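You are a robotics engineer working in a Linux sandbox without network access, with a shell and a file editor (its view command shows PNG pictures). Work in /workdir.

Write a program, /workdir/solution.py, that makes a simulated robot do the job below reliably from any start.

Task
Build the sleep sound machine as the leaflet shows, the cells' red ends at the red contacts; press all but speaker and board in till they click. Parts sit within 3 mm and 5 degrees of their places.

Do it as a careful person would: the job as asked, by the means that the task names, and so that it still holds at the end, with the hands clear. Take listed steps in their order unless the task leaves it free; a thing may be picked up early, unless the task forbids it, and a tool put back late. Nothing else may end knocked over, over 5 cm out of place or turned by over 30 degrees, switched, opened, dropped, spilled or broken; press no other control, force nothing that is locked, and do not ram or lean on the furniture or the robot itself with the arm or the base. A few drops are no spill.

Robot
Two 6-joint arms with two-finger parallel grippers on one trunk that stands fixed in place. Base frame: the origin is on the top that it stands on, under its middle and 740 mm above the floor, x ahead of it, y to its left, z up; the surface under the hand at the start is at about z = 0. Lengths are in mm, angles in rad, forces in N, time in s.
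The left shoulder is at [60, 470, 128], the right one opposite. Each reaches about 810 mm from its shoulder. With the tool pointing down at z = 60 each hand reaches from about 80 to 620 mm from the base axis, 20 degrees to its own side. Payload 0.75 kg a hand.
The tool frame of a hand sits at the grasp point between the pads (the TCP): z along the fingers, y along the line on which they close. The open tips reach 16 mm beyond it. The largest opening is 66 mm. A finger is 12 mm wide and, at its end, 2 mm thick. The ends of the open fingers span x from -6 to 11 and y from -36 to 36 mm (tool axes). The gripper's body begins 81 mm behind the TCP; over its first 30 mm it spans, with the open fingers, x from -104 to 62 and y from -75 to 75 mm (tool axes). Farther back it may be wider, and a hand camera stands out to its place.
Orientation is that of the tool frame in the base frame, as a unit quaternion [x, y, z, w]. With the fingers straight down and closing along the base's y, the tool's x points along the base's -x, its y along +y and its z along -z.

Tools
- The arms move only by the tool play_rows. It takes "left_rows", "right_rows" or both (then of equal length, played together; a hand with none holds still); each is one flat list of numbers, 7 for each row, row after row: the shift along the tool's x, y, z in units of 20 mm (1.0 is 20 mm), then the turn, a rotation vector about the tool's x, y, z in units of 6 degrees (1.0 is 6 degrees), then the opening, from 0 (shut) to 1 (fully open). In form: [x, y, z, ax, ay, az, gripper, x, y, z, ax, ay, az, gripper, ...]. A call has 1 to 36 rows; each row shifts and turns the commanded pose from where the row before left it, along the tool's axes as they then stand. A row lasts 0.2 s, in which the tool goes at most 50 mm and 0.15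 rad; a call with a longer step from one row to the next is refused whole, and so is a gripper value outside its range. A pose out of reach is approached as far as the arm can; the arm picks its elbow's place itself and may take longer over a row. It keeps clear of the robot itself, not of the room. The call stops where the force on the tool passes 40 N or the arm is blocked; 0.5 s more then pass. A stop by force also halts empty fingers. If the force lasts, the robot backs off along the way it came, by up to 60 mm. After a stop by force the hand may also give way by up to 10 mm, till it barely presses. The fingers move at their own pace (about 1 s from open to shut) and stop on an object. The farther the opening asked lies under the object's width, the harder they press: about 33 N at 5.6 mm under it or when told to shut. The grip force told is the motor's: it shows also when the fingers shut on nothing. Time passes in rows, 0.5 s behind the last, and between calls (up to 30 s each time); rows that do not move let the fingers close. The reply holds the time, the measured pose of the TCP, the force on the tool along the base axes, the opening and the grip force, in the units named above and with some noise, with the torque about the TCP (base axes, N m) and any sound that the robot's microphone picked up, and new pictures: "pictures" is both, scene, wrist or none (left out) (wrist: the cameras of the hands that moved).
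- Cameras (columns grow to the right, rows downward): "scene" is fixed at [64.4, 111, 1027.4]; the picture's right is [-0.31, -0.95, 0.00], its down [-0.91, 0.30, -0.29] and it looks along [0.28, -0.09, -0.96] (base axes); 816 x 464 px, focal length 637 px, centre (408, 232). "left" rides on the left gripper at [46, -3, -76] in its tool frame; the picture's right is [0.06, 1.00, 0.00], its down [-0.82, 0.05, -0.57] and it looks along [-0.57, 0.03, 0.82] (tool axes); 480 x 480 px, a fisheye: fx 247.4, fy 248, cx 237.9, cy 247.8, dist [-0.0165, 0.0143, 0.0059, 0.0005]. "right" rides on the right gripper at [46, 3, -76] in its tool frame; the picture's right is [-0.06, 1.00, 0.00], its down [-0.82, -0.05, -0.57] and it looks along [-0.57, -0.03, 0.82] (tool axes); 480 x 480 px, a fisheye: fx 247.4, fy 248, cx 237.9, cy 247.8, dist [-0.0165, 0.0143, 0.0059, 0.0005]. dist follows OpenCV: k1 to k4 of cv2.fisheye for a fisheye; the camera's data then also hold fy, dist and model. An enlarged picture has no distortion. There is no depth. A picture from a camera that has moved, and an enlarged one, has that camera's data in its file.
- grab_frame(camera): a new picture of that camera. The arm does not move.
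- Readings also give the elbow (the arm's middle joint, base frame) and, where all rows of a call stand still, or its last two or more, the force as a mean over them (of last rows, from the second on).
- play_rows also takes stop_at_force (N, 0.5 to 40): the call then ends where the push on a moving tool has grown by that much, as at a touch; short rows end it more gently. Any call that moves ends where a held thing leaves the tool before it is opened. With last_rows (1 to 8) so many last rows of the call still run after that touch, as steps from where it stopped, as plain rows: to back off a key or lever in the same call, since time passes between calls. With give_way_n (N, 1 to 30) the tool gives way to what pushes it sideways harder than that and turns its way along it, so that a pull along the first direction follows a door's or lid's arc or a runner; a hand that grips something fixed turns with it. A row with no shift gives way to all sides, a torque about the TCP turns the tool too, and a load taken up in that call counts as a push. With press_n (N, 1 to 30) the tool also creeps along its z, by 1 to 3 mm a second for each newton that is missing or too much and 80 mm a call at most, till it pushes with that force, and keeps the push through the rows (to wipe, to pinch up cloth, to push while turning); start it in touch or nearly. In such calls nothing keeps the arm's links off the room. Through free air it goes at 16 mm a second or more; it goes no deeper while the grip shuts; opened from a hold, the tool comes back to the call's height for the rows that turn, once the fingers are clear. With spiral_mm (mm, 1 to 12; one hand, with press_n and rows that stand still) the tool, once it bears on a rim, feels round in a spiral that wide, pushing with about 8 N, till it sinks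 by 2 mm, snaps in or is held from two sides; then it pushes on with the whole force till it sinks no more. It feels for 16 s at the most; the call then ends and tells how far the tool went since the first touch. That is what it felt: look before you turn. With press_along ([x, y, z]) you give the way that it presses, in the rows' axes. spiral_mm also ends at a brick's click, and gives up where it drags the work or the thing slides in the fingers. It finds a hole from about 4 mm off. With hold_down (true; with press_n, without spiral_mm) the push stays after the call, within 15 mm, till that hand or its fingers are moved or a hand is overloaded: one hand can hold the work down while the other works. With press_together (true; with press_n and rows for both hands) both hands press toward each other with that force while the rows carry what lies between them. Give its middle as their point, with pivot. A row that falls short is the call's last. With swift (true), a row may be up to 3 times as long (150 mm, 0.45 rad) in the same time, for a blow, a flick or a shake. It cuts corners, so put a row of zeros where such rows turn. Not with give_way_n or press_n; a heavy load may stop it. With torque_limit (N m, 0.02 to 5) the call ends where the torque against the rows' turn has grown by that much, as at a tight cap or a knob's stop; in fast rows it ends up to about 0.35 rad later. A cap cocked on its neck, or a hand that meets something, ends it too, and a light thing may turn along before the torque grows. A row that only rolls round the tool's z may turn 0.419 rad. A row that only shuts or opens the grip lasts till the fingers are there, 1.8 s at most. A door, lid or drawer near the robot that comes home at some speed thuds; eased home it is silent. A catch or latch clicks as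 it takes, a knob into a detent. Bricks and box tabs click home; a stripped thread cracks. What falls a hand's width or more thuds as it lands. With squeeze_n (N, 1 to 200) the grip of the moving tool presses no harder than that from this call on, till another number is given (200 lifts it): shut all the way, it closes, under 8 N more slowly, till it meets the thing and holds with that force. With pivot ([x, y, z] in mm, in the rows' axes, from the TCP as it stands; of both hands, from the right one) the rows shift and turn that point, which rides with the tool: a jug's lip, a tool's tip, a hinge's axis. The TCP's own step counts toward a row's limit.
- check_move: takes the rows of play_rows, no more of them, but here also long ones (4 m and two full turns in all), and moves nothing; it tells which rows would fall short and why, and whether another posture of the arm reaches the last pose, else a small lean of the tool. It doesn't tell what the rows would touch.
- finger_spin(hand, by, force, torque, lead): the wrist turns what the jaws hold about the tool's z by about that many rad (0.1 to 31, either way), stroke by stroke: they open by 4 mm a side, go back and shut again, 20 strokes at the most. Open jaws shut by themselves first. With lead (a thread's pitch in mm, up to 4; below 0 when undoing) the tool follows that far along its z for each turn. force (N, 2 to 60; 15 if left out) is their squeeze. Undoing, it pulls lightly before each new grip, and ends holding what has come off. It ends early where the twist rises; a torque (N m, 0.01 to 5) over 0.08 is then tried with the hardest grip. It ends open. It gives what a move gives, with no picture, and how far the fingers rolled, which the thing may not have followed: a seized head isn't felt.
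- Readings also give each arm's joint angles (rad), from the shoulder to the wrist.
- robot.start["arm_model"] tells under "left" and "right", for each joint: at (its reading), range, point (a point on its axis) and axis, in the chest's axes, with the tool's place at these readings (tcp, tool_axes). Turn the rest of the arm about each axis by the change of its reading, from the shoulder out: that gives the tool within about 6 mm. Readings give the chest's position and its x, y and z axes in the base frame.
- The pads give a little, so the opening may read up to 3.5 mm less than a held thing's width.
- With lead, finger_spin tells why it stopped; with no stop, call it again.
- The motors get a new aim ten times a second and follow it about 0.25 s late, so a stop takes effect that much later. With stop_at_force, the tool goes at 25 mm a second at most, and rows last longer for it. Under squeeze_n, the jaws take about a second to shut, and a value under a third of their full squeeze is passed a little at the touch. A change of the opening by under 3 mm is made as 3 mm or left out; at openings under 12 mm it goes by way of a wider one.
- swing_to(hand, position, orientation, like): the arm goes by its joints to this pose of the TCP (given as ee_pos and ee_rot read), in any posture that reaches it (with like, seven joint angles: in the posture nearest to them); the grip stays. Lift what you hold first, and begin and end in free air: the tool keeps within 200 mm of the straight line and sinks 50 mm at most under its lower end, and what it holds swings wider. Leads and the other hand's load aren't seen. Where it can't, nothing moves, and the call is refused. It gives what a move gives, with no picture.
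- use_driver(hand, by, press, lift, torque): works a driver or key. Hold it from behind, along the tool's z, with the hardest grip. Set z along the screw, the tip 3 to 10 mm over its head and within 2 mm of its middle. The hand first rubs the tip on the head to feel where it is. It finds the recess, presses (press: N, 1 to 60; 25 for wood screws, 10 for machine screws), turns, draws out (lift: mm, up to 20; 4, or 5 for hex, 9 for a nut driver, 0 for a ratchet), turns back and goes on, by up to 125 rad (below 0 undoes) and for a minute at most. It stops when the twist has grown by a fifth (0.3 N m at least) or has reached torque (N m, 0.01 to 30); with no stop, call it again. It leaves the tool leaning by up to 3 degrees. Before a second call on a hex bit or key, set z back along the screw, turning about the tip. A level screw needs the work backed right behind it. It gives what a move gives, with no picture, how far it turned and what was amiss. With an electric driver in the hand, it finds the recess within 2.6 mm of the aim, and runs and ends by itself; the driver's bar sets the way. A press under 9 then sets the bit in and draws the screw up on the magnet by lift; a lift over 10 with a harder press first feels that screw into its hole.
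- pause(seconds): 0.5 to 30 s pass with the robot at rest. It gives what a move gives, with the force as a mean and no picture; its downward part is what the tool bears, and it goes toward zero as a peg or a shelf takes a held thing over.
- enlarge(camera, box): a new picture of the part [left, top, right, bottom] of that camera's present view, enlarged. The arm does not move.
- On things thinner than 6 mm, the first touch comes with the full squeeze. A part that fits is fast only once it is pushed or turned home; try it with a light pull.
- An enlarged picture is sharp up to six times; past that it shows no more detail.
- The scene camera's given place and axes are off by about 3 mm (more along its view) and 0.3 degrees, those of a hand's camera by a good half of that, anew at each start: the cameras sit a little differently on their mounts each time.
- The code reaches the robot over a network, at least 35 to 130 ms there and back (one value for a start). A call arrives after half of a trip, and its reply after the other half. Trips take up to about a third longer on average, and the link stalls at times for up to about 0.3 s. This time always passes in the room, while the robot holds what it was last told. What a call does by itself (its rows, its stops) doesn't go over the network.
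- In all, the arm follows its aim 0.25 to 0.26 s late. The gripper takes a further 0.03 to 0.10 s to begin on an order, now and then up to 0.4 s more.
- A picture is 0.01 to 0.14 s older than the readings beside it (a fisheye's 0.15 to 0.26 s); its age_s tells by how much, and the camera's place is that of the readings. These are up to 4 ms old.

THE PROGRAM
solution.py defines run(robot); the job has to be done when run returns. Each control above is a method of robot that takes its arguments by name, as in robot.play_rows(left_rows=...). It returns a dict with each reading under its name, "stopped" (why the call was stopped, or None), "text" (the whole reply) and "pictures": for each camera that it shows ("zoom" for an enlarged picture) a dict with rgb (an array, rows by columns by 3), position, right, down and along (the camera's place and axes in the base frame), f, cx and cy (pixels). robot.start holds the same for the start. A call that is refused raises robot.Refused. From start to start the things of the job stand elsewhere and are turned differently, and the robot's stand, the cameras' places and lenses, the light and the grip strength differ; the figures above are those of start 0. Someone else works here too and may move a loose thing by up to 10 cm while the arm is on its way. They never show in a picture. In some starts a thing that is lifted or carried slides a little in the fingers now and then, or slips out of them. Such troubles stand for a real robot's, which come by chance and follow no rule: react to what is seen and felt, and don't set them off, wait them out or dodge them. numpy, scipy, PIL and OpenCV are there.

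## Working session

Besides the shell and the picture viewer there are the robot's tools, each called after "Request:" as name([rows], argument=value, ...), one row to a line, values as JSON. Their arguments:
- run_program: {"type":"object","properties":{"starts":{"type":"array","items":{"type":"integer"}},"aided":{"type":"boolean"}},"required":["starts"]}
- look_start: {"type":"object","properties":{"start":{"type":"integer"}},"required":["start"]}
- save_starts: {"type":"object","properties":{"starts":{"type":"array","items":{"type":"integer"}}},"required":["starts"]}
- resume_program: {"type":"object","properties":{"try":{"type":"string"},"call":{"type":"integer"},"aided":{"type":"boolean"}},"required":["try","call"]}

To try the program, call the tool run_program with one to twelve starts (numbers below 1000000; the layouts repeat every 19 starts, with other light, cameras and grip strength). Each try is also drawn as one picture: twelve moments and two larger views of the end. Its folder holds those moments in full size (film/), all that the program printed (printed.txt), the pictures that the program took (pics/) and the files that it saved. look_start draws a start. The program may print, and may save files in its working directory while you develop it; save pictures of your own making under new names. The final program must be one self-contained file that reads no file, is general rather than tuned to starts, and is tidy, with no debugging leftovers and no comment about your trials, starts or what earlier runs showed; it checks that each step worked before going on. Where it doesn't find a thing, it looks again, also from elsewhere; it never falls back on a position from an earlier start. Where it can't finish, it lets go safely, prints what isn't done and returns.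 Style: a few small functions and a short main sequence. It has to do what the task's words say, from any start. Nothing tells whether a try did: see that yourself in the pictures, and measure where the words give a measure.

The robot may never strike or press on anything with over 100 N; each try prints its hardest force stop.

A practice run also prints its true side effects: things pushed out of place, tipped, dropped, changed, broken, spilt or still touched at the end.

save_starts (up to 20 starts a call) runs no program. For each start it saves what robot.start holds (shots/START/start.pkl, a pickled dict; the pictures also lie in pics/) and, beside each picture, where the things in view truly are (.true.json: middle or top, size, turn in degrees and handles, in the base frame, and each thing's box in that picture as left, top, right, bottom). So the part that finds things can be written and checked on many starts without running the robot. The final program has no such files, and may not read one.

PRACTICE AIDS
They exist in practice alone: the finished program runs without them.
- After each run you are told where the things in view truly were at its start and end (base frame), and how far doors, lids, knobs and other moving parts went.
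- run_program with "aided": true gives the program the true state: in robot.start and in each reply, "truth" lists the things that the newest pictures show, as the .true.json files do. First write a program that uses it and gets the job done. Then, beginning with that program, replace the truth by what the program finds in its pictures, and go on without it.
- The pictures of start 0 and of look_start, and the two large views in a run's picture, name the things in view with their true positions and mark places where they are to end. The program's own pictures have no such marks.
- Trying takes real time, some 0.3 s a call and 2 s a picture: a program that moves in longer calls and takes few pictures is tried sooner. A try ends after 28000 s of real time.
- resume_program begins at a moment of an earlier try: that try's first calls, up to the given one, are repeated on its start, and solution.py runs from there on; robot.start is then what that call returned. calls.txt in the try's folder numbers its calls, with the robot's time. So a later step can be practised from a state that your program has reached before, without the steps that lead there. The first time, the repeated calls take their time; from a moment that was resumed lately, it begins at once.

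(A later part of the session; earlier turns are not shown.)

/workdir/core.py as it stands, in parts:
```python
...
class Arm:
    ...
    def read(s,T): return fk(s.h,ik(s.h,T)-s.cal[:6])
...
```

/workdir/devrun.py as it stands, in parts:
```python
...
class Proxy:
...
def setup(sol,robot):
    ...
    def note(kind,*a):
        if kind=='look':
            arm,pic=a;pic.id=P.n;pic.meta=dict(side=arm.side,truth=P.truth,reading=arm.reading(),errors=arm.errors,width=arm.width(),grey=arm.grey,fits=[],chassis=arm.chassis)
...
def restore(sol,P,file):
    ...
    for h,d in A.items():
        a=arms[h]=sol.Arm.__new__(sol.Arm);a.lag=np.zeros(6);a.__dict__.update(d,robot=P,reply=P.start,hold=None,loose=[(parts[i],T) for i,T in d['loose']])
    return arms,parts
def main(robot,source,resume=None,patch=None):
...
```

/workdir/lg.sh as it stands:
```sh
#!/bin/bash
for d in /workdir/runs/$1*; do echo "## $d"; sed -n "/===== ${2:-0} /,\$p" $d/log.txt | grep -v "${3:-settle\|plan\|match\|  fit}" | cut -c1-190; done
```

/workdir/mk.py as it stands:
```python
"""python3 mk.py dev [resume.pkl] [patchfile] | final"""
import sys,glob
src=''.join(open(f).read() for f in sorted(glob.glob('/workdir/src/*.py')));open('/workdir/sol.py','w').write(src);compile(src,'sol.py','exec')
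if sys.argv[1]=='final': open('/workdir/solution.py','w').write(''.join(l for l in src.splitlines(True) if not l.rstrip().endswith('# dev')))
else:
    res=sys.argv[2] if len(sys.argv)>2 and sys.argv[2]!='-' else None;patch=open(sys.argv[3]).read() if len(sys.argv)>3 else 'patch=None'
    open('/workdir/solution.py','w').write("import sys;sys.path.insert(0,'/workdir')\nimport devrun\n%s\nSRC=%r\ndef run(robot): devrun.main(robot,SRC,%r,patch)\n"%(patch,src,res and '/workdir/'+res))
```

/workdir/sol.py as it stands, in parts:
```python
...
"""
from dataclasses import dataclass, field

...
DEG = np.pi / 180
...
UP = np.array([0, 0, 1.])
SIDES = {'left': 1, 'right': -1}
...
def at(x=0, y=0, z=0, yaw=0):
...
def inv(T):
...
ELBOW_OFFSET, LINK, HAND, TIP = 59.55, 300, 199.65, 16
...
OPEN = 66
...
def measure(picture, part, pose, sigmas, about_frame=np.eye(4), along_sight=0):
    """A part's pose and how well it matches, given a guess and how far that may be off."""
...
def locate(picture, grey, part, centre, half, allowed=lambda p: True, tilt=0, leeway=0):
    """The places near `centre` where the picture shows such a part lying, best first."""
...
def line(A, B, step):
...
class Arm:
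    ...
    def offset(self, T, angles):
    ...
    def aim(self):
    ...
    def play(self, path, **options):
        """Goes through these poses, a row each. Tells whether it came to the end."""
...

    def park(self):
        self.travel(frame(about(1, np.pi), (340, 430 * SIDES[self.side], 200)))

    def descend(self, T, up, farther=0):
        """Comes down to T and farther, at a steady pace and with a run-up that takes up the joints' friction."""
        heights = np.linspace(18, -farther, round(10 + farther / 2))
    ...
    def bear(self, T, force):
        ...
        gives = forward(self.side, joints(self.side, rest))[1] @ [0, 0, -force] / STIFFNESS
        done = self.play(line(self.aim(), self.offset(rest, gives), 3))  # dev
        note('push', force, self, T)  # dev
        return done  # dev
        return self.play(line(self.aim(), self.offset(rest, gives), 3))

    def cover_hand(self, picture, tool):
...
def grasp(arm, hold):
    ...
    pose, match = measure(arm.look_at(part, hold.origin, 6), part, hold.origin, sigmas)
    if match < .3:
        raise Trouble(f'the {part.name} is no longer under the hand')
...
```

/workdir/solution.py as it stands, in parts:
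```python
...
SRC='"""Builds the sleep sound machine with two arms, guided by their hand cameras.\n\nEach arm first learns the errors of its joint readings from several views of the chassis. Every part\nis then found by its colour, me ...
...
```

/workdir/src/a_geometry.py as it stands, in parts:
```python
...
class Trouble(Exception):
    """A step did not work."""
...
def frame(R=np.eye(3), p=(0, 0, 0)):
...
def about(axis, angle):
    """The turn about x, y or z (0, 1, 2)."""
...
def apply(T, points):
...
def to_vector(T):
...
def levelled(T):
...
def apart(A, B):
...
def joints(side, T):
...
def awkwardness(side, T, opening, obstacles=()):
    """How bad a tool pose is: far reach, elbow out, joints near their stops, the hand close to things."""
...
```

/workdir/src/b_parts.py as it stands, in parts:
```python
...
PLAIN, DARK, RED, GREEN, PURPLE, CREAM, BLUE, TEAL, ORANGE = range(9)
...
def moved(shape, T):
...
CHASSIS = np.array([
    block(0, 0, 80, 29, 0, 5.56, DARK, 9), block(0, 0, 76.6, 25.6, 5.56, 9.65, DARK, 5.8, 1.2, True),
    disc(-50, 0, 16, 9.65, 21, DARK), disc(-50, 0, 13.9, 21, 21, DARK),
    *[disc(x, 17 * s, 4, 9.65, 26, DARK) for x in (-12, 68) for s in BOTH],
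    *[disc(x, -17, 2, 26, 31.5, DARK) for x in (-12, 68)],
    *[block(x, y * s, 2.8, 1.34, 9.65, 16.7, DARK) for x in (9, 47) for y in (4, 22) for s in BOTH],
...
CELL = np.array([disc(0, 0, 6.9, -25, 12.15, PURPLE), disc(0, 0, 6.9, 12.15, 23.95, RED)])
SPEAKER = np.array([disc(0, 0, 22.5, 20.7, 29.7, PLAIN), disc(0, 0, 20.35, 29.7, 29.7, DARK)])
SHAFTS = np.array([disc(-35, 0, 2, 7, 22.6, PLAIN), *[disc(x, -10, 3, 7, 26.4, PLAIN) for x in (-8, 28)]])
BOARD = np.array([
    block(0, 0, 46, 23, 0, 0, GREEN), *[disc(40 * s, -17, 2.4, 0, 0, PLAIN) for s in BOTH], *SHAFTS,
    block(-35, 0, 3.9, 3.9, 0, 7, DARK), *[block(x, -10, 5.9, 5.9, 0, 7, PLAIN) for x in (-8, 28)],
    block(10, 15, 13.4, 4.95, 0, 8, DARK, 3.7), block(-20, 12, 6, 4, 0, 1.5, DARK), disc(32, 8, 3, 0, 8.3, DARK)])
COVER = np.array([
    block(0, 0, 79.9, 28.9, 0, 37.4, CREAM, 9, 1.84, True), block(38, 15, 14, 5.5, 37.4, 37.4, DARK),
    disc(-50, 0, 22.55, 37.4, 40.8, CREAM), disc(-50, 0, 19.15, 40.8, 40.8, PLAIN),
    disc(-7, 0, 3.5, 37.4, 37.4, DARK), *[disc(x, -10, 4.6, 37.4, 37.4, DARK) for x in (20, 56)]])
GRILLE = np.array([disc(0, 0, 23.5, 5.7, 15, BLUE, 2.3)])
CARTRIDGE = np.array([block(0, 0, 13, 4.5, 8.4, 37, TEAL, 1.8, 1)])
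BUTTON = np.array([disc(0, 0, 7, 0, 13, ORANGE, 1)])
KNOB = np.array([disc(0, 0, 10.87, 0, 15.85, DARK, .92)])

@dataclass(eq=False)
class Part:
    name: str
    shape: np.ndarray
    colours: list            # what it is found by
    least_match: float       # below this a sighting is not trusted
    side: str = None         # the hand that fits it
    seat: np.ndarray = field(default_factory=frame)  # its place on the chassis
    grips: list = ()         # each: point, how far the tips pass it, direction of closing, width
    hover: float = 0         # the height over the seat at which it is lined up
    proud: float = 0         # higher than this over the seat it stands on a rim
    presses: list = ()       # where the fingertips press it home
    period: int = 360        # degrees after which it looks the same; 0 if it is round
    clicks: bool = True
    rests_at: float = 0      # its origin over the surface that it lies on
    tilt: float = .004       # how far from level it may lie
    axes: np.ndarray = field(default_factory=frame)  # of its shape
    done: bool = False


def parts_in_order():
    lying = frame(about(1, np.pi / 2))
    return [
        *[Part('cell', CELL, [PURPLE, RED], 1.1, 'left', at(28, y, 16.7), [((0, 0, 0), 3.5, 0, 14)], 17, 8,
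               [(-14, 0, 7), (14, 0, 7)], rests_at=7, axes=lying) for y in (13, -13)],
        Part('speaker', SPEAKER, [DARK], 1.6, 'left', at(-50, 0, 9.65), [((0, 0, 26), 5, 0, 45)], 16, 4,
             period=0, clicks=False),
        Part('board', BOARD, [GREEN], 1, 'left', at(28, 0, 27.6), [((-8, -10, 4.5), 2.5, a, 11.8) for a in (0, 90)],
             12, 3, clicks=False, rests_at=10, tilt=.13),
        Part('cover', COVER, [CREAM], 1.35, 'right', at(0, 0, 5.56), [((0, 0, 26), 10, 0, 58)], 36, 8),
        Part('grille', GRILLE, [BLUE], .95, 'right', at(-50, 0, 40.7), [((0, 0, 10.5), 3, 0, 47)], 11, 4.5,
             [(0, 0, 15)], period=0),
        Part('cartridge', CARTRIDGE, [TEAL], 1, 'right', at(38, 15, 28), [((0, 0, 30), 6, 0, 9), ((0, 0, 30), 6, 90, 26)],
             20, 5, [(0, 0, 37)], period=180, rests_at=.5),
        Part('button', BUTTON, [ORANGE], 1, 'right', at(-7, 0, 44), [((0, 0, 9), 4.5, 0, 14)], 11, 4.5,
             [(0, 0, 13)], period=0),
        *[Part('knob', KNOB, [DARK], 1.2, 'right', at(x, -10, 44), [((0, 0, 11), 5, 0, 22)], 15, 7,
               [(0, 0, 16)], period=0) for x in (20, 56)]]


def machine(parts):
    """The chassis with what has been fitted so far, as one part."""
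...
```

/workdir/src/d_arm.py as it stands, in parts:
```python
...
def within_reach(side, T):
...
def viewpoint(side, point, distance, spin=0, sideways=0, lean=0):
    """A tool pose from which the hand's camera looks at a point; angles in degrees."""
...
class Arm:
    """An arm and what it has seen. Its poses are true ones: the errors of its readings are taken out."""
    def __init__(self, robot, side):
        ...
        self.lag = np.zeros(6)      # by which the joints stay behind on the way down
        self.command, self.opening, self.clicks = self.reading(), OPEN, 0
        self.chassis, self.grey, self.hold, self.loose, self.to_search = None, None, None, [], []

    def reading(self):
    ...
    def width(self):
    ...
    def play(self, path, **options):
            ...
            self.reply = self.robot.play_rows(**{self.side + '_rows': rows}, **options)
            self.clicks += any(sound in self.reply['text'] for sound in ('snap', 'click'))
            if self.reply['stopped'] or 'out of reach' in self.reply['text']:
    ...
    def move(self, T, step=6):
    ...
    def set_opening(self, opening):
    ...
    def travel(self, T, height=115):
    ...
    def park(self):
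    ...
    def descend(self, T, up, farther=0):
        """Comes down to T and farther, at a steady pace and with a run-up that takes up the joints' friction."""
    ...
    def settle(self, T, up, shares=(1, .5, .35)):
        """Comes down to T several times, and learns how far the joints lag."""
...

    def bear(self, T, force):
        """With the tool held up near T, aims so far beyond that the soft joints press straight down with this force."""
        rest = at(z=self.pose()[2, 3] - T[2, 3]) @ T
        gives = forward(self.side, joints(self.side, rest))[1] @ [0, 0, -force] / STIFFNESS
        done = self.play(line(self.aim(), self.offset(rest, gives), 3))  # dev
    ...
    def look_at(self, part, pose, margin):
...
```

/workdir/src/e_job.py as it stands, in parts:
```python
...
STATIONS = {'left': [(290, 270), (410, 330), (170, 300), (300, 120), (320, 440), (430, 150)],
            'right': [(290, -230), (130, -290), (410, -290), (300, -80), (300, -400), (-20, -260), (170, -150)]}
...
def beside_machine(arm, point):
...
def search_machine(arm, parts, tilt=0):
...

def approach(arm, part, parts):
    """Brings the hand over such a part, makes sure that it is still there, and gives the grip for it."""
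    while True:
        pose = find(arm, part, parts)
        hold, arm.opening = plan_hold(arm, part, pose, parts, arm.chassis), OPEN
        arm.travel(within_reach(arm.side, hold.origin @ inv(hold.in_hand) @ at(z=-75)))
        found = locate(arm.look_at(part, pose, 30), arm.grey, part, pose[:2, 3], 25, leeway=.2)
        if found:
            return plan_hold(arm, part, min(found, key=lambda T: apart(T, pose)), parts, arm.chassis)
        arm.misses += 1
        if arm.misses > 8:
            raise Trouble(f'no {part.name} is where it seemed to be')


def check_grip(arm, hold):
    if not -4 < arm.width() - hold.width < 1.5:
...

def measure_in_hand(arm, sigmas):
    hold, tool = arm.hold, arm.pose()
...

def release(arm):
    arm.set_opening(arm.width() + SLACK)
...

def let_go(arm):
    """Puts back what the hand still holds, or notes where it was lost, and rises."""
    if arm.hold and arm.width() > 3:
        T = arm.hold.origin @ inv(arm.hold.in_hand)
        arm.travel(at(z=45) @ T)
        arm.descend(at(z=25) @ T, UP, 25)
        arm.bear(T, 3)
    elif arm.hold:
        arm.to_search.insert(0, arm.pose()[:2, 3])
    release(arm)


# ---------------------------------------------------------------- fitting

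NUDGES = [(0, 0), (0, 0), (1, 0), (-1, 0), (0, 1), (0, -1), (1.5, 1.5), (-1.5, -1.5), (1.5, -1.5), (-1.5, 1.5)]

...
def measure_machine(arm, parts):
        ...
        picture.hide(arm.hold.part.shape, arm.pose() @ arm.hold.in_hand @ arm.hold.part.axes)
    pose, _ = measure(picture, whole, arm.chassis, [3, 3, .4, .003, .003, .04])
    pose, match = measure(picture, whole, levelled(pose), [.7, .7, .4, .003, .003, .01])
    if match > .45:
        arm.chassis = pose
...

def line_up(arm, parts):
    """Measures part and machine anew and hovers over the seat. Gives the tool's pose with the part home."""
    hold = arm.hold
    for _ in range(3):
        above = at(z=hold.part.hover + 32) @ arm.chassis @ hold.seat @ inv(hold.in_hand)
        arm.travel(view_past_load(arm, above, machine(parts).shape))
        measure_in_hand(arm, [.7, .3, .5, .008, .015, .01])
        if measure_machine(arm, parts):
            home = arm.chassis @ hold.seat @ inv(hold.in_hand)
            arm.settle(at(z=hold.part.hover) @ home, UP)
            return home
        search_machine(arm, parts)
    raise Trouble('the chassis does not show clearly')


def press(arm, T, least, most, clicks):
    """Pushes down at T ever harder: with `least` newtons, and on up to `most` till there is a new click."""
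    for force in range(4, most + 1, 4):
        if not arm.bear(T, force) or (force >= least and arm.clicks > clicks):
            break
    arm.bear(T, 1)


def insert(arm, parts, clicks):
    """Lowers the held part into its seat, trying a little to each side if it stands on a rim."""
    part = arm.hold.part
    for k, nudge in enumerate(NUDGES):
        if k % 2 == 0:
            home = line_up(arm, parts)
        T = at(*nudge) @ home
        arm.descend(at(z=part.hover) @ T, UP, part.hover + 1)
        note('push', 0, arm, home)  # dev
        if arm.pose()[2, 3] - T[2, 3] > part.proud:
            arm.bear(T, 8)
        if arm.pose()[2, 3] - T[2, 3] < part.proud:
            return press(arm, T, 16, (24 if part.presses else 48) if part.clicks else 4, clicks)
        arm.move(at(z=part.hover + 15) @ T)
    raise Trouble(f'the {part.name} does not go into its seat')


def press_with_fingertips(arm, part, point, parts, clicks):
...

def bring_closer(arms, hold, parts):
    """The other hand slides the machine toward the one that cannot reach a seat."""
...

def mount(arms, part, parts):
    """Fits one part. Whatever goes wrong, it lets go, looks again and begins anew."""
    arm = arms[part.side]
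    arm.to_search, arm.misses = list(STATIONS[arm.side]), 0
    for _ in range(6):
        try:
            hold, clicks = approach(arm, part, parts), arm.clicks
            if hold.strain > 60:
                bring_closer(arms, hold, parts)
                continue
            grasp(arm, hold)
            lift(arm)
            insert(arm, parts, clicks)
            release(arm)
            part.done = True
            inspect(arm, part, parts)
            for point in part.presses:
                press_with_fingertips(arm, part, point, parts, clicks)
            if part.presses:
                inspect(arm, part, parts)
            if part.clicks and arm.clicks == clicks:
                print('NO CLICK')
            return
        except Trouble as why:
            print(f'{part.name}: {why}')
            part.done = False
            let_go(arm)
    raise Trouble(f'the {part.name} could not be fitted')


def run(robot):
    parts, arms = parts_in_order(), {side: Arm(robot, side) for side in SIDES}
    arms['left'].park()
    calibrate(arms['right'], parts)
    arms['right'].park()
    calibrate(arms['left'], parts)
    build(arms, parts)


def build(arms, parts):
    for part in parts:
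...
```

```bash
cd /workdir; cp -r src src_v1; python3 - <<'E'
import re
def sub(f,a,b):
    s=open(f).read();assert s.count(a)==1,(f,a,s.count(a));open(f,'w').write(s.replace(a,b))
f='src/b_parts.py'
s=open(f).read()
a=s.index('@dataclass(eq=False)');b=s.index('def machine(parts)')
s=s[:a]+'''@dataclass(eq=False)
class Part:
    name: str
    shape: np.ndarray
    colours: list            # what it is found by
    least_match: float       # below this a sighting is not trusted
    grips: list              # each: point, how far the tips pass it, direction of closing, width
    side: str = None         # the hand that fits it
    seat: np.ndarray = field(default_factory=frame)  # its place on the chassis
    hover: float = 0         # the height over the seat at which it is lined up,
    proud: float = 0         # above which it stands on a rim,
    catch: float = 0         # and at which its catch holds it up till it is pressed; 0 if it has none
    presses: list = ()       # where fingertips can press it home
    period: int = 360        # degrees after which it looks the same; 0 if it is round
    rests_at: float = 0      # its origin over the surface that it lies on
    tilt: float = .004       # how far from level it may lie
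    axes: np.ndarray = field(default_factory=frame)  # of its shape
    placed: bool = False


def parts_in_order():
    """The leaflet's steps."""
    cells = [Part('cell', CELL, [PURPLE, RED], 1.1, [((0, 0, 0), 3.5, 0, 14)], 'left', at(28, y, 16.7), 17, 8, 3,
                  [(-14, 0, 7), (14, 0, 7)], rests_at=7, axes=frame(about(1, np.pi / 2))) for y in (13, -13)]
    speaker = Part('speaker', SPEAKER, [DARK], 1.6, [((0, 0, 26), 5, 0, 45)], 'left', at(-50, 0, 9.65), 16, 4, period=0)
    board = Part('board', BOARD, [GREEN], 1, [((-8, -10, 4.5), 2.5, closing, 11.8) for closing in (0, 90)],
                 'left', at(28, 0, 27.6), 12, 3, rests_at=10, tilt=.13)
    cover = Part('cover', COVER, [CREAM], 1.35, [((0, 0, 26), 10, 0, 58)], 'right', at(0, 0, 5.56), 36, 8, 2.5,
                 [(-17, 0, 37.4), (38, -3, 37.4)])
    grille = Part('grille', GRILLE, [BLUE], .95, [((0, 0, 10.5), 3, 0, 47)], 'right', at(-50, 0, 40.7), 11, 4.5, 2,
                  [(0, 0, 15)], period=0)
    cartridge = Part('cartridge', CARTRIDGE, [TEAL], 1, [((0, 0, 27), 8, 0, 9), ((0, 0, 27), 8, 90, 26)],
                     'right', at(38, 15, 28.8), 19, 10, 4, [(0, 0, 37)], period=180, rests_at=.5)
    button = Part('button', BUTTON, [ORANGE], 1, [((0, 0, 9), 4.5, 0, 14)], 'right', at(-7, 0, 43.2), 12, 5, 2,
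                  [(0, 0, 13)], period=0)
    knobs = [Part('knob', KNOB, [DARK], 1.2, [((0, 0, 11), 5, 0, 22)], 'right', at(x, -10, 44), 15, 7, 1.5,
                  [(0, 0, 16)], period=0) for x in (20, 56)]
    return [*cells, speaker, board, cover, grille, cartridge, button, *knobs]


def machine(parts):
    """The chassis with what has been placed on it so far, as one part."""
    placed = [p for p in parts if p.placed and p.shape is not CELL]
    shape, colour = CHASSIS, DARK
    if any(p.shape is COVER for p in placed):
        _, board, *placed = placed
        shafts = moved(SHAFTS, board.seat)
        shafts[:, 5] = placed[0].seat[2, 3] + COVER[0, 6]
        shape, colour = np.vstack([CHASSIS[:1], shafts]), CREAM
    shape = np.vstack([shape] + [moved(p.shape, p.seat) for p in placed])
    return Part('chassis', shape, [colour], .9 if placed else 1.2, [((0, 0, 7.5), 3, 0, 58)])


'''
open(f,'w').write(s)

f='src/d_arm.py'
sub(f,'''        self.command, self.opening, self.clicks = self.reading(), OPEN, 0
        self.chassis, self.grey, self.hold, self.loose, self.to_search = None, None, None, [], []
''','''        self.command, self.opening, self.hold, self.clicked = self.reading(), OPEN, None, False
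        self.chassis, self.grey = None, None  # the machine's pose and the table's colour, as this camera sees them
        self.loose, self.to_search = [], []   # parts seen lying about, and places still to look at
''')
sub(f,"self.clicks += any(","self.clicked |= any(")
sub(f,'''    def bear(self, T, force):
        """With the tool held up near T, aims so far beyond that the soft joints press straight down with this force."""
        rest = at(z=self.pose()[2, 3] - T[2, 3]) @ T
''','''    def height_over(self, T):
        return self.pose()[2, 3] - T[2, 3]

    def bear(self, T, force):
        """With the tool held up near T, aims so far beyond that the soft joints press straight down with this force."""
        rest = at(z=self.height_over(T)) @ T
''')

f='src/e_job.py'
s=open(f).read().replace('p.done','p.placed').replace('part.done','part.placed')
a=s.index('def approach(');b=s.index('def check_grip')
s=s[:a]+'''def approach(arm, part, parts):
    """Brings the hand over such a part, makes sure that it is still there, and gives the grip for it."""
    for _ in range(8):
        pose = find(arm, part, parts)
        hold, arm.opening = plan_hold(arm, part, pose, parts, arm.chassis), OPEN
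        if not beside_machine(arm, pose[:3, 3]):
            return hold
        arm.travel(within_reach(arm.side, hold.origin @ inv(hold.in_hand) @ at(z=-75)))
        found = locate(arm.look_at(part, pose, 30), arm.grey, part, pose[:2, 3], 25, leeway=.2)
        if found:
            return plan_hold(arm, part, min(found, key=lambda T: apart(T, pose)), parts, arm.chassis)
    raise Trouble(f'no {part.name} is where it seemed to be')


'''+s[b:]
a=s.index('def measure_in_hand(');b=s.index('def release')
s=s[:a]+'''def measure_in_hand(arm, sigmas=(.7, .3, .5, .008, .015, .01)):
    """Measures how the part sits in the fingers, also if it has slid far. Tells how far it has moved."""
    hold, tool = arm.hold, arm.pose()
    check_grip(arm, hold)
    before, pads = tool @ hold.in_hand, inv(hold.in_hand) @ hold.pads
    picture = arm.look_at(hold.part, before, 8)
    slid, _ = measure(picture, hold.part, before, [3, .3, 4, .01, .1, .02], pads)
    (pose, match), (other, other_match) = [measure(picture, hold.part, T, sigmas, pads) for T in (before, slid)]
    note('slid', match, other_match, to_vector(inv(pads) @ inv(before) @ other @ pads))  # dev
    if other_match > 1.1 * match + .03:
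        pose, match = other, other_match
    note('held', to_vector(inv(pads) @ inv(before) @ pose @ pads), match)  # dev
    hold.in_hand = inv(tool) @ pose


def lift(arm):
    arm.move(arm.hold.origin @ at(z=40) @ inv(arm.hold.in_hand), 5)
    measure_in_hand(arm, [1, .5, .6, .008, .01, .02])


'''+s[b:]
a=s.index('def let_go(');b=s.index('# ---------------------------------------------------------------- fitting')
s=s[:a]+'''def let_go(arm):
    """Puts back what the hand still holds, or notes where it was lost, and rises."""
    if arm.hold and arm.width() > 3:
        T = arm.hold.origin @ inv(arm.hold.in_hand)
        arm.travel(at(z=45) @ T)
        arm.settle(at(z=15) @ T, UP)
        arm.descend(at(z=15) @ T, UP, 15)
        arm.bear(T, 3)
    elif arm.hold:
        arm.to_search.insert(0, arm.pose()[:2, 3])
    release(arm)


'''+s[b:]
s=s.replace("NUDGES = [(0, 0), (0, 0), (1, 0), (-1, 0), (0, 1), (0, -1), (1.5, 1.5), (-1.5, -1.5), (1.5, -1.5), (-1.5, 1.5)]","NUDGES = [(0, 0), (0, 0), (1.2, 0), (-1.2, 0), (0, 1.2), (0, -1.2), (1.5, 1.5), (-1.5, -1.5), (1.5, -1.5), (-1.5, 1.5)]")
s=s.replace('''    pose, _ = measure(picture, whole, arm.chassis, [3, 3, .4, .003, .003, .04])
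    pose, match = measure(picture, whole, levelled(pose), [.7, .7, .4, .003, .003, .01])
''','''    pose = arm.chassis
    for doubt in (5, 5, .7):
        pose, match = measure(picture, whole, levelled(pose), [doubt, doubt, .4, .003, .003, .012 * doubt])
''')
a=s.index('def line_up(');b=s.index('def bring_closer')
s=s[:a]+'''def line_up(arm, parts):
    """Measures machine and part anew and hovers over the seat. Gives the tool's pose with the part home."""
    hold = arm.hold
    for _ in range(3):
        above = at(z=hold.part.hover + 32) @ arm.chassis @ hold.seat @ inv(hold.in_hand)
        arm.travel(view_past_load(arm, above, machine(parts).shape))
        measure_in_hand(arm)
        if measure_machine(arm, parts):
            arm.settle(at(z=hold.part.hover) @ arm.chassis @ hold.seat @ inv(hold.in_hand), UP)
            measure_in_hand(arm, [.3, .2, .3, .004, .006, .005])
            return arm.chassis @ hold.seat @ inv(hold.in_hand)
        search_machine(arm, parts)
    raise Trouble('the chassis does not show clearly')


def press(arm, T, least):
    """Pushes down at T ever harder: with `least` newtons, and on till the part has clicked."""
    for force in range(8, 49, 4):
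        if not arm.bear(T, force) or (force >= least and arm.clicked):
            break
    arm.bear(T, 1)


def insert(arm, parts):
    """Lowers the held part into its seat and presses it in. If it stands on a rim, it tries again a little aside."""
    part = arm.hold.part
    for nudge in NUDGES:
        T = at(*nudge) @ line_up(arm, parts)
        arm.descend(at(z=part.hover) @ T, UP, part.hover - part.catch + 1.5)
        note('push', 0, arm, T)  # dev
        arm.bear(T, 4)
        if arm.height_over(T) < part.proud:
            if part.catch:
                press(arm, T, 12)
            if not part.catch or arm.clicked or arm.height_over(T) < part.catch + 1:
                return
        arm.move(at(z=part.hover + 15) @ T)
    raise Trouble(f'the {part.name} does not go into its seat')


def press_with_fingertips(arm, part, point, parts):
    spot, built = apply(arm.chassis @ part.seat, point), [(machine(parts).shape, at(z=-4) @ arm.chassis)]
    choices = []
    for pitch in (0, -8, 8, -16, 16, -24, 24):
        for yaw in range(0, 360, 15):
            T = frame(about(2, yaw * DEG) @ about(1, np.pi + pitch * DEG), spot) @ at(5 * np.sign(pitch) - 3.3, 0, -TIP)
            choices.append((abs(pitch) + awkwardness(arm.side, T, 0, built) + abs(joints(arm.side, T)[5]), T))
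    T, arm.opening = min(choices, key=lambda choice: choice[0])[1], 0
    arm.travel(at(z=45) @ T, 100)
    arm.settle(at(z=12) @ T, UP, (.7,))
    arm.descend(at(z=12) @ T, UP, 12)
    press(arm, T, 20)
    arm.move(at(z=35) @ T)


def inspect(arm, part, parts):
    """Looks at a part that has been let go in its seat. Gives its pose, or None if it does not show there."""
    for _ in range(3):
        arm.travel(viewpoint(arm.side, arm.chassis[:3, 3] + [0, 0, 25], 160, 60, 0, 15), 100)
        arm.set_opening(OPEN)
        picture = measure_machine(arm, parts)
        if picture:
            seat = arm.chassis @ part.seat
            pose, match = measure(picture, part, seat, [1.5, 1.5, 2, .03, .03, .03 if part.period else 1e-3])
            note('seated', part.name, to_vector(inv(seat) @ pose), match)  # dev
            return pose if match > .45 else None
        search_machine(arm, parts)
    raise Trouble('the chassis does not show clearly')


def finish(arm, part, parts):
    """Presses a placed part home with the fingertips where that is needed, and checks it."""
    pose = inspect(arm, part, parts)
    if part.shape is CELL or (part.catch and not arm.clicked and pose is not None):
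        for point in part.presses:
            press_with_fingertips(arm, part, point, parts)
        pose = inspect(arm, part, parts)
    off = np.full(6, np.inf) if pose is None else to_vector(inv(arm.chassis @ part.seat) @ pose)
    if arm.clicked if part.catch else np.linalg.norm(off[:3]) < 2.5 and np.linalg.norm(off[3:]) < 4 * DEG:
        return
    part.placed = False
    arm.loose += [] if pose is None else [(part, pose)]
    raise Trouble('it is not home')


'''+s[b:]
a=s.index('def mount(')
s=s[:a]+'''def mount(arms, part, parts):
    """Fits one part. Whatever goes wrong, it lets go, looks again and goes on from what it sees."""
    arm = arms[part.side]
    arm.clicked = False
    for _ in range(6):
        arm.to_search += STATIONS[arm.side] * (not arm.to_search)
        try:
            if not part.placed:
                hold = approach(arm, part, parts)
                if hold.strain > 60:
                    bring_closer(arms, hold, parts)
                    continue
                grasp(arm, hold)
                lift(arm)
                insert(arm, parts)
                part.placed = True
                release(arm)
            return finish(arm, part, parts)
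        except Trouble as why:
            print(f'{part.name}: {why}')
            let_go(arm)
    raise Trouble(f'the {part.name} could not be fitted')


def take_over(arms, side, parts):
    """One arm makes room, and the other one finds the machine."""
    for arm in arms.values():
        if arm.side != side:
            arm.park()
    (calibrate if arms[side].grey is None else search_machine)(arms[side], parts)


def run(robot):
    parts, arms = parts_in_order(), {side: Arm(robot, side) for side in SIDES}
    take_over(arms, 'right', parts)
    take_over(arms, 'left', parts)
    build(arms, parts)


def build(arms, parts):
    for part in parts:
        if part.placed:
            continue
        note('state', arms, parts)  # dev
        if part.shape is COVER:
            take_over(arms, 'right', parts)
        arms[part.side].to_search = []
        mount(arms, part, parts)
    arms['right'].park()
'''
open(f,'w').write(s)
s=open('devrun.py').read().replace('p.done','p.placed').replace("a.lag=np.zeros(6);","a.lag=np.zeros(6);a.clicked=False;");open('devrun.py','w').write(s)
E
python3 mk.py dev runs/028_start5/state6.pkl
```

```text
(no output)
```

Request:
resume_program(try="028_start5", call=337, aided=true)

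```text
start 5: the program ran to its end; ended at 1099 s after 105 calls; force stops 0; side effects: none; picture: runs/029_start5/film.png
truly, at the start (base frame, mm): sound machine chassis middle [242.0, 107.0, 17.0], turned -15.0 degrees; small speaker middle [222.0, 237.0, 19.0], turned -93.0 degrees; circuit board middle [346.0, 226.0, 23.0], turned -36.0 degrees; lithium cell middle [204.0, 343.0, 11.0], turned -93.0 degrees; lithium cell middle [249.0, 341.0, 11.0], turned 87.0 degrees; sound machine cover middle [324.0, -195.0, 25.0], turned -95.0 degrees; speaker grille middle [226.0, -131.0, 12.0], turned -95.0 degrees; sound cartridge middle [254.0, -249.0, 23.0], turned -95.0 degrees; power button middle [251.0, -193.0, 11.0], turned -95.0 degrees; control knob middle [202.0, -184.0, 12.0], turned -95.0 degrees; control knob middle [76.0, -319.0, 8.0], turned 20.0 degrees; leaflet middle [527.0, -12.0, 133.0], turned -92.0 degrees; cover tray middle [267.0, -190.0, 6.0], turned -95.0 degrees; cell tray middle [272.0, 287.0, 7.0], turned -93.0 degrees
truly, at the end (base frame, mm): sound machine chassis middle [240.0, 79.0, 17.0], turned -13.0 degrees; small speaker middle [191.0, 90.0, 25.0], turned -103.0 degrees; circuit board middle [267.0, 72.0, 41.0], turned -13.0 degrees; lithium cell middle [270.0, 85.0, 17.0], turned -13.0 degrees; lithium cell middle [264.0, 60.0, 17.0], turned -13.0 degrees; sound machine cover middle [240.0, 79.0, 27.0], turned -13.0 degrees; speaker grille middle [191.0, 90.0, 49.0], turned 133.0 degrees; sound cartridge middle [279.0, 85.0, 48.0], turned 168.0 degrees; power button middle [233.0, 80.0, 51.0], turned -59.0 degrees; control knob middle [200.0, -185.0, 12.0], turned -95.0 degrees; control knob middle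 [76.0, -319.0, 8.0], turned 20.0 degrees; cover tray middle [265.0, -191.0, 6.0], turned -95.0 degrees; cell tray middle [272.0, 287.0, 7.0], turned -93.0 degrees; leaflet middle [527.0, -12.0, 133.0], turned -92.0 degrees
```

```bash
cd /workdir; python3 st.py 029;  ./lg.sh 029 6 "settle" | cut -c1-150 | sed -n '1,200p' | grep -v "chassis\|  fit"
```

```text
## 029_start5 END t 1099 calls 442
  6 c337 (0.3,1.6|5.2) SNAPh@24/19 z-0.3 S[-1.1 -0.5 0.6 t2 m0.61]
  7 c367 (0.5,0.1|2.6) SNAPh@20/14 z0.5 S[0.4 -0.2 -0.3 t1 m0.55]
  8 c396 !!knob: the knob is no longer under the hand !!knob: the knob is no longer under the hand !!knob: the knob is no longer under the hand !!knob: the knob is no longer under the hand !!knob: the knob is no longer under the hand !!knob: the knob is no longer under the hand !!Traceback (most recent call last): !!sol.Trouble: the knob could not be fitted
## /workdir/runs/029_start5
===== 6 call 337 t 891
  plan cartridge 8.0 axis [ 0.    0.28 -0.96] w 26
  match 339 cartridge 0.79+0.82 [ 255.2 -248.1    3.3] 86
  plan cartridge 8.0 axis [ 0.    0.28 -0.96] w 26
   grasp [0.74 1.   0.2 ]
   width 24.7
   slid 0.8084822065113612 0.8107138207024116 [-0.18  0.11 -1.42  0.    0.01  0.  ]
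  held [-0.2   0.1  -1.39  0.14  0.41  0.12] 0.81
   slid 0.7147382763266819 0.7151654886263703 [ 0.02  0.15  0.06 -0.    0.    0.  ]
  held [ 0.02  0.15  0.05 -0.05  0.05  0.07] 0.71
   slid 0.19830179645637871 0.6296841887775496 [ 0.55 -0.12  1.47 -0.   -0.   -0.  ]
  held [ 0.55 -0.12  1.47 -0.01 -0.21 -0.17] 0.63
  push 0 [ 0.29  1.58  5.24 -0.1  -0.09  0.09] F [ 2.4  5.4 10.2] 24.7
  push 4 [ 0.3   1.69  5.26  0.22 -0.05  0.09] F [1.1 2.9 7.2] 24.7
  push 8 [ 0.32  1.5   5.16  0.23 -0.01 -0.16] F [ 3.2  9.6 13.2] 24.7
  push 12 [-0.05  0.6   4.95  0.06  0.05  0.34] F [ 0.9  0.3 11.7] 24.7
  push 16 [-0.01  0.39  4.45  0.05  0.06  0.26] F [ 0.2  1.  13.1] 24.7
  push 20 [-0.11  0.22  4.26  0.12  0.15  0.27] F [ 2.   6.6 18.2] 24.7
   [361] heard: snap
  push 24 [ 0.05 -1.76  0.22 -0.44 -0.01  0.34] F [ 3.5  8.7 18.8] 24.7
  push 1 [-0.06 -0.86 -0.28 -0.44 -0.01  0.34] F [-0.8 -1.8  6.2] 24.7
SEATED cartridge [-1.11 -0.5   0.55  1.57  0.91  0.66] 0.61
===== 7 call 367 t 959
  plan button 5.6 axis [ 0.28  0.   -0.96] w 14
  match 369 button 0.71+1.06 [ 251.  -192.9    2.9] 0
  plan button 5.6 axis [ 0.28  0.   -0.96] w 14
   grasp [1.12 1.44 0.74]
   width 12.9
   slid 0.9446450829465656 0.9443394812624278 [-0.48  0.22 -0.8  -0.    0.    0.  ]
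  held [-0.48  0.22 -0.79 -0.04  0.07  0.11] 0.94
   slid 0.7577146890619789 0.7582017131205389 [ 0.01 -0.01  0.03  0.    0.   -0.  ]
  held [ 0.01 -0.01  0.03  0.11  0.11 -0.05] 0.76
   slid 0.8527634766152375 0.8546978528127424 [-0.41 -0.01  0.1  -0.    0.    0.  ]
  held [-0.41 -0.01  0.08 -0.03  0.04  0.01] 0.85
  push 0 [ 0.48  0.05  2.59 -0.14  0.06 -0.12] F [-0.3  0.   2.9] 12.9
  push 4 [ 0.48 -0.7   1.78 -0.19 -0.04 -0.14] F [-0.2  1.5  5.1] 12.9
  push 8 [ 0.37 -0.66  1.59 -0.03  0.01 -0.22] F [ 2.8  8.6 12.5] 12.9
  push 12 [ 0.39 -0.76  1.59 -0.03  0.01 -0.22] F [ 2.9 11.  14.2] 12.9
  push 16 [ 0.31 -0.95  1.5   0.03  0.11 -0.21] F [ 0.4  3.8 14.9] 12.9
   [390] heard: snap
  push 20 [ 0.37 -0.91  0.4   0.14  0.    0.1 ] F [-0.2  1.6 13.5] 12.9
  push 1 [ 0.38 -1.1   0.49 -0.13  0.01  0.19] F [-2.9 -8.9  0.2] 12.9
SEATED button [ 0.4  -0.2  -0.33 -0.67 -0.72  0.  ] 0.55
===== 8 call 396 t 1022
  plan knob 4.4 axis [-0.14  0.   -0.99] w 22
  match 398 knob 1.13+0.48 [ 201.5 -183.5    2.5] -0
  plan knob 4.4 axis [-0.14  0.   -0.99] w 22
knob: the knob is no longer under the hand
  match 404 knob 0.88+0.73 [ 201.4 -184.     4.6] -0
  survey [ 203.39 -183.32] [('button', 467, -113), ('knob', 201, -184)]
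  plan knob 4.4 axis [-0.14  0.   -0.99] w 22
  match 406 knob 1.18+0.53 [ 201.5 -183.2    2.3] 0
  plan knob 4.4 axis [-0.14  0.   -0.99] w 22
knob: the knob is no longer under the hand
  match 412 knob 0.85+0.82 [ 201.7 -183.2    4.6] -0
  survey [ 201.4  -184.02] [('button', 467, -113), ('knob', 202, -183)]
  plan knob 4.4 axis [-0.14  0.   -0.99] w 22
  match 414 knob 1.14+0.47 [ 201.6 -183.3    2.4] 0
  plan knob 4.4 axis [-0.14  0.   -0.99] w 22
knob: the knob is no longer under the hand
  match 420 knob 0.83+0.78 [ 201.  -183.4    4.5] -0
  survey [ 201.73 -183.2 ] [('button', 467, -113), ('knob', 201, -183)]
  plan knob 4.4 axis [-0.14  0.   -0.99] w 22
  match 422 knob 1.20+0.48 [ 201.7 -183.3    2.2] 0
  plan knob 4.4 axis [-0.14  0.   -0.99] w 22
knob: the knob is no longer under the hand
  match 428 knob 0.85+0.80 [ 201.5 -183.5    4.5] -0
  survey [ 201.02 -183.38] [('button', 467, -113), ('knob', 202, -184)]
  plan knob 4.4 axis [-0.14  0.   -0.99] w 22
  match 430 knob 1.22+0.50 [ 201.3 -183.3    2.2] 0
  plan knob 4.4 axis [-0.14  0.   -0.99] w 22
knob: the knob is no longer under the hand
  match 436 knob 0.87+0.77 [ 201.7 -183.1    4.5] -0
  survey [ 201.55 -183.52] [('button', 467, -113), ('knob', 202, -183)]
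  plan knob 4.4 axis [-0.14  0.   -0.99] w 22
  match 438 knob 1.14+0.51 [ 201.4 -183.4    2.6] 0
  plan knob 4.4 axis [-0.14  0.   -0.99] w 22
knob: the knob is no longer under the hand
Traceback (most recent call last):
  File "/workdir/devrun.py", line 57, in main
    if resume: sol.build(*restore(sol,P,resume))
               ~~~~~~~~~^^^^^^^^^^^^^^^^^^^^^^^^
  File "sol.py", line 1095, in build
    mount(arms, part, parts)
    ~~~~~^^^^^^^^^^^^^^^^^^^
  File "sol.py", line 1069, in mount
    raise Trouble(f'the {part.name} could not be fitted')
sol.Trouble: the knob could not be fitted
END t 1099 calls 442
```

```bash
cd /workdir; grep "fit 400\|fit 408\|fit 34[0-9]\|fit 35[0-9]" runs/029_start5/log.txt | cut -c1-100; python3 vv.py 029_start5 398 400 347 349 354 367
```

```text
  fit 341 cartridge 0.57 [ 0.42 -0.48  0.73 -0.04 -0.17 -0.13]
  fit 347 cartridge 0.81 [-0.05 -0.4   1.41 -0.4  -0.11 -0.16]
  fit 347 cartridge 0.81 [-0.05 -0.39  1.39 -0.41 -0.1  -0.16]
  fit 347 cartridge 0.81 [ 0.01 -0.    0.    0.   -0.02 -0.03]
  fit 349 cartridge 0.71 [-0.18 -0.02 -0.07 -0.07  0.07 -0.05]
  fit 349 cartridge 0.71 [-0.18 -0.03 -0.06 -0.05  0.07 -0.05]
  fit 349 cartridge 0.72 [-0.   -0.01  0.01  0.01 -0.02 -0.01]
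  fit 350 chassis 0.87 [-0.21 -0.28  0.04 -0.1   0.14 -0.  ]
  fit 350 chassis 0.87 [-0.   -0.    0.04 -0.1   0.14  0.  ]
  fit 350 chassis 0.87 [ 0.    0.    0.04 -0.1   0.14 -0.  ]
  fit 354 cartridge 0.63 [ 0.13 -0.02 -1.56  0.21 -0.04  0.15]
  fit 354 cartridge 0.20 [ 0.14 -0.19  0.26 -0.23 -0.1   0.05]
  fit 354 cartridge 0.63 [ 0.    0.   -0.   -0.    0.01  0.01]
  fit 400 knob 0.26 [ 0.24  0.07  0.7  -0.03  0.01 -0.  ]
  fit 408 knob 0.29 [-0.32  0.11  0.97  0.01  0.   -0.  ]
```

View /workdir/pics/v.png

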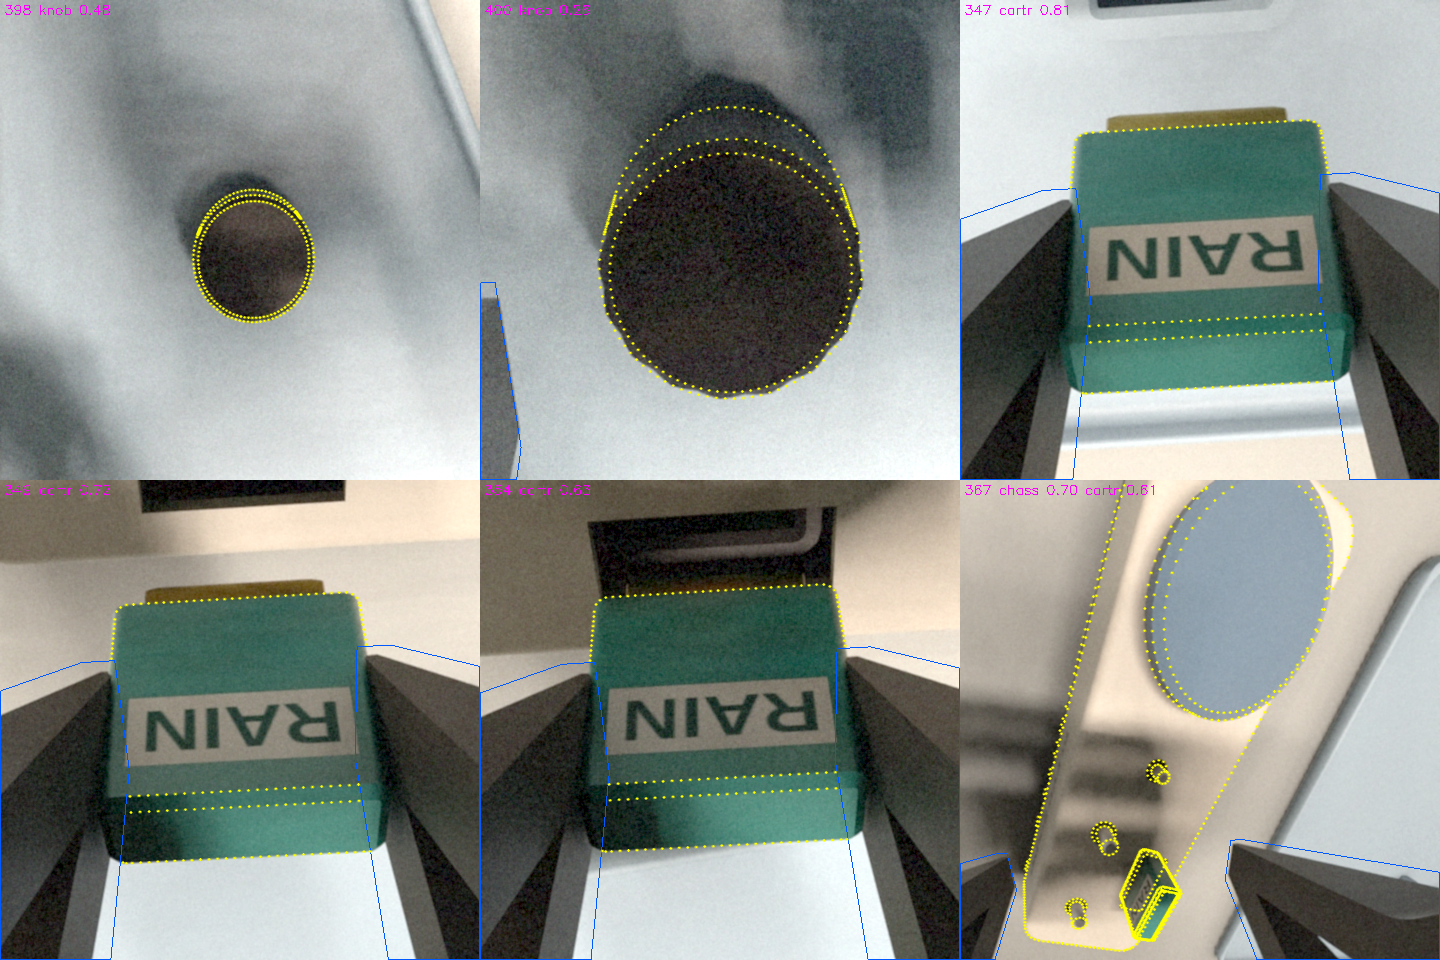

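```bash
cd /workdir; cat > ed.py <<'E'
def sub(f,a,b):
    f='/workdir/src/'+{x[0]:x for x in __import__('os').listdir('/workdir/src')}[f]
    s=open(f).read();assert s.count(a)==1,(f,a,s.count(a));open(f,'w').write(s.replace(a,b))
def cut(f,a,b,new):
    f='/workdir/src/'+{x[0]:x for x in __import__('os').listdir('/workdir/src')}[f]
    s=open(f).read();i=s.index(a);j=s.index(b,i) if b else len(s);open(f,'w').write(s[:i]+new+s[j:])
E
python3 - <<'E'
from ed import *
sub('a','from dataclasses','from contextlib import suppress\nfrom dataclasses')
sub('e','if match < .3:','if match < .16:')
cut('e','def let_go(','# ------','''def let_go(arm):
    """Puts back what the hand still holds, or notes where it was lost, and rises."""
    with suppress(Trouble):
        if arm.hold and arm.width() > 3:
            T = arm.hold.origin @ inv(arm.hold.in_hand)
            arm.travel(at(z=45) @ T)
            arm.settle(at(z=15) @ T, UP)
            arm.descend(at(z=15) @ T, UP, 15)
            arm.bear(T, 3)
        elif arm.hold:
            arm.to_search.insert(0, arm.pose()[:2, 3])
    with suppress(Trouble):
        release(arm)


''')
cut('e','def run(robot)',None,'''def build(arms, parts):
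    if arms['left'].grey is None:  # dev
        take_over(arms, 'right', parts)  # dev
        take_over(arms, 'left', parts)  # dev
    take_over(arms, 'right', parts)  # final
    take_over(arms, 'left', parts)  # final
    for part in parts:
        if part.placed:  # dev
            continue  # dev
        note('state', arms, parts)  # dev
        if part.shape is COVER:
            take_over(arms, 'right', parts)
        mount(arms, part, parts)


def run(robot):
    parts, arms = parts_in_order(), {side: Arm(robot, side) for side in SIDES}
    parts, arms = note('resume') or (parts, arms)  # dev
    try:
        build(arms, parts)
        print('The sleep sound machine is built.')
    except (Trouble, robot.Refused) as why:
        print(f'Stopped: {why}. Not fitted:', ', '.join(part.name for part in parts if not part.home))
    for arm in arms.values():
        with suppress(Trouble, robot.Refused):
            if arm.hold:
                let_go(arm)
            arm.park()
''')
sub('b','    placed: bool = False\n','    placed: bool = False     # it has been let go in its seat,\n    home: bool = False       # and checked there\n')
sub('e','''    if arm.clicked if part.catch else np.linalg.norm(off[:3]) < 2.5 and np.linalg.norm(off[3:]) < 4 * DEG:
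        return
    part.placed = False
    arm.loose += [] if pose is None else [(part, pose)]
    raise Trouble('it is not home')
''','''    in_place = np.linalg.norm(off[:3]) < 2.5 and np.linalg.norm(off[3:]) < 4 * DEG
    part.placed = part.home = arm.clicked if part.catch else in_place
    if not part.home:
        arm.loose += [] if pose is None else [(part, pose)]
        raise Trouble('it is not home')
''')
sub('e','    arm.clicked = False\n','    arm.clicked, arm.to_search = False, []\n')
sub('d','''    def park(self):
        self.travel(frame(about(1, np.pi), (340, 430 * SIDES[self.side], 200)))
''','''    def park(self):
        T = frame(about(1, np.pi), (340, 430 * SIDES[self.side], 200))
        if apart(self.aim(), T) > 20:
            self.travel(T)
''')
sub('d','''        done = self.play(line(self.aim(), self.offset(rest, gives), 3))  # dev
        note('push', force, self, T)  # dev
        return done  # dev
        return self.play(line(self.aim(), self.offset(rest, gives), 3))
''','''        done = self.play(line(self.aim(), self.offset(rest, gives), 3))  # dev
        note('push', force, self, T)  # dev
        return done  # dev
        return self.play(line(self.aim(), self.offset(rest, gives), 3))  # final
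''')
s=open('devrun.py').read()
s=s.replace("""        if resume: sol.build(*restore(sol,P,resume))
        else: sol.run(P)
""","""        if resume: P.resumed=restore(sol,P,resume)[::-1]
        sol.run(P)
""").replace("s.n=0;","s.n=0;s.resumed=None;").replace("        if kind=='look':","        if kind=='resume': return P.resumed\n        if kind=='slid':\n            if a[1]>1.05*a[0]: print('  slid %.2f %.2f'%a[:2],a[2]*K)\n        elif kind=='look':").replace("p.placed=d","p.placed=p.home=d")
open('devrun.py','w').write(s)
open('mk.py','w').write('''"""python3 mk.py dev [resume.pkl] [patchfile] | final"""
import sys,glob
lines=''.join(open(f).read() for f in sorted(glob.glob('/workdir/src/*.py'))).splitlines(True)
src=''.join(l for l in lines if not l.rstrip().endswith('# final'));open('/workdir/sol.py','w').write(src);compile(src,'sol.py','exec')
if sys.argv[1]=='final':
    out=''.join(l.replace('  # final','') for l in lines if not l.rstrip().endswith('# dev'));compile(out,'solution.py','exec');open('/workdir/solution.py','w').write(out)
elif sys.argv[1]=='dev':
    res=sys.argv[2] if len(sys.argv)>2 and sys.argv[2]!='-' else None;patch=open(sys.argv[3]).read() if len(sys.argv)>3 else 'patch=None'
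    open('/workdir/solution.py','w').write("import sys;sys.path.insert(0,'/workdir')\\nimport devrun\\n%s\\nSRC=%r\\ndef run(robot): devrun.main(robot,SRC,%r,patch)\\n"%(patch,src,res and '/workdir/'+res))
''')
E
python3 mk.py final; python3 mk.py dev; df -h /workdir | tail -1; du -sh runs
```

```text
/dev/vda        252G  3.6G   78G   5% /
1.6G	runs
```

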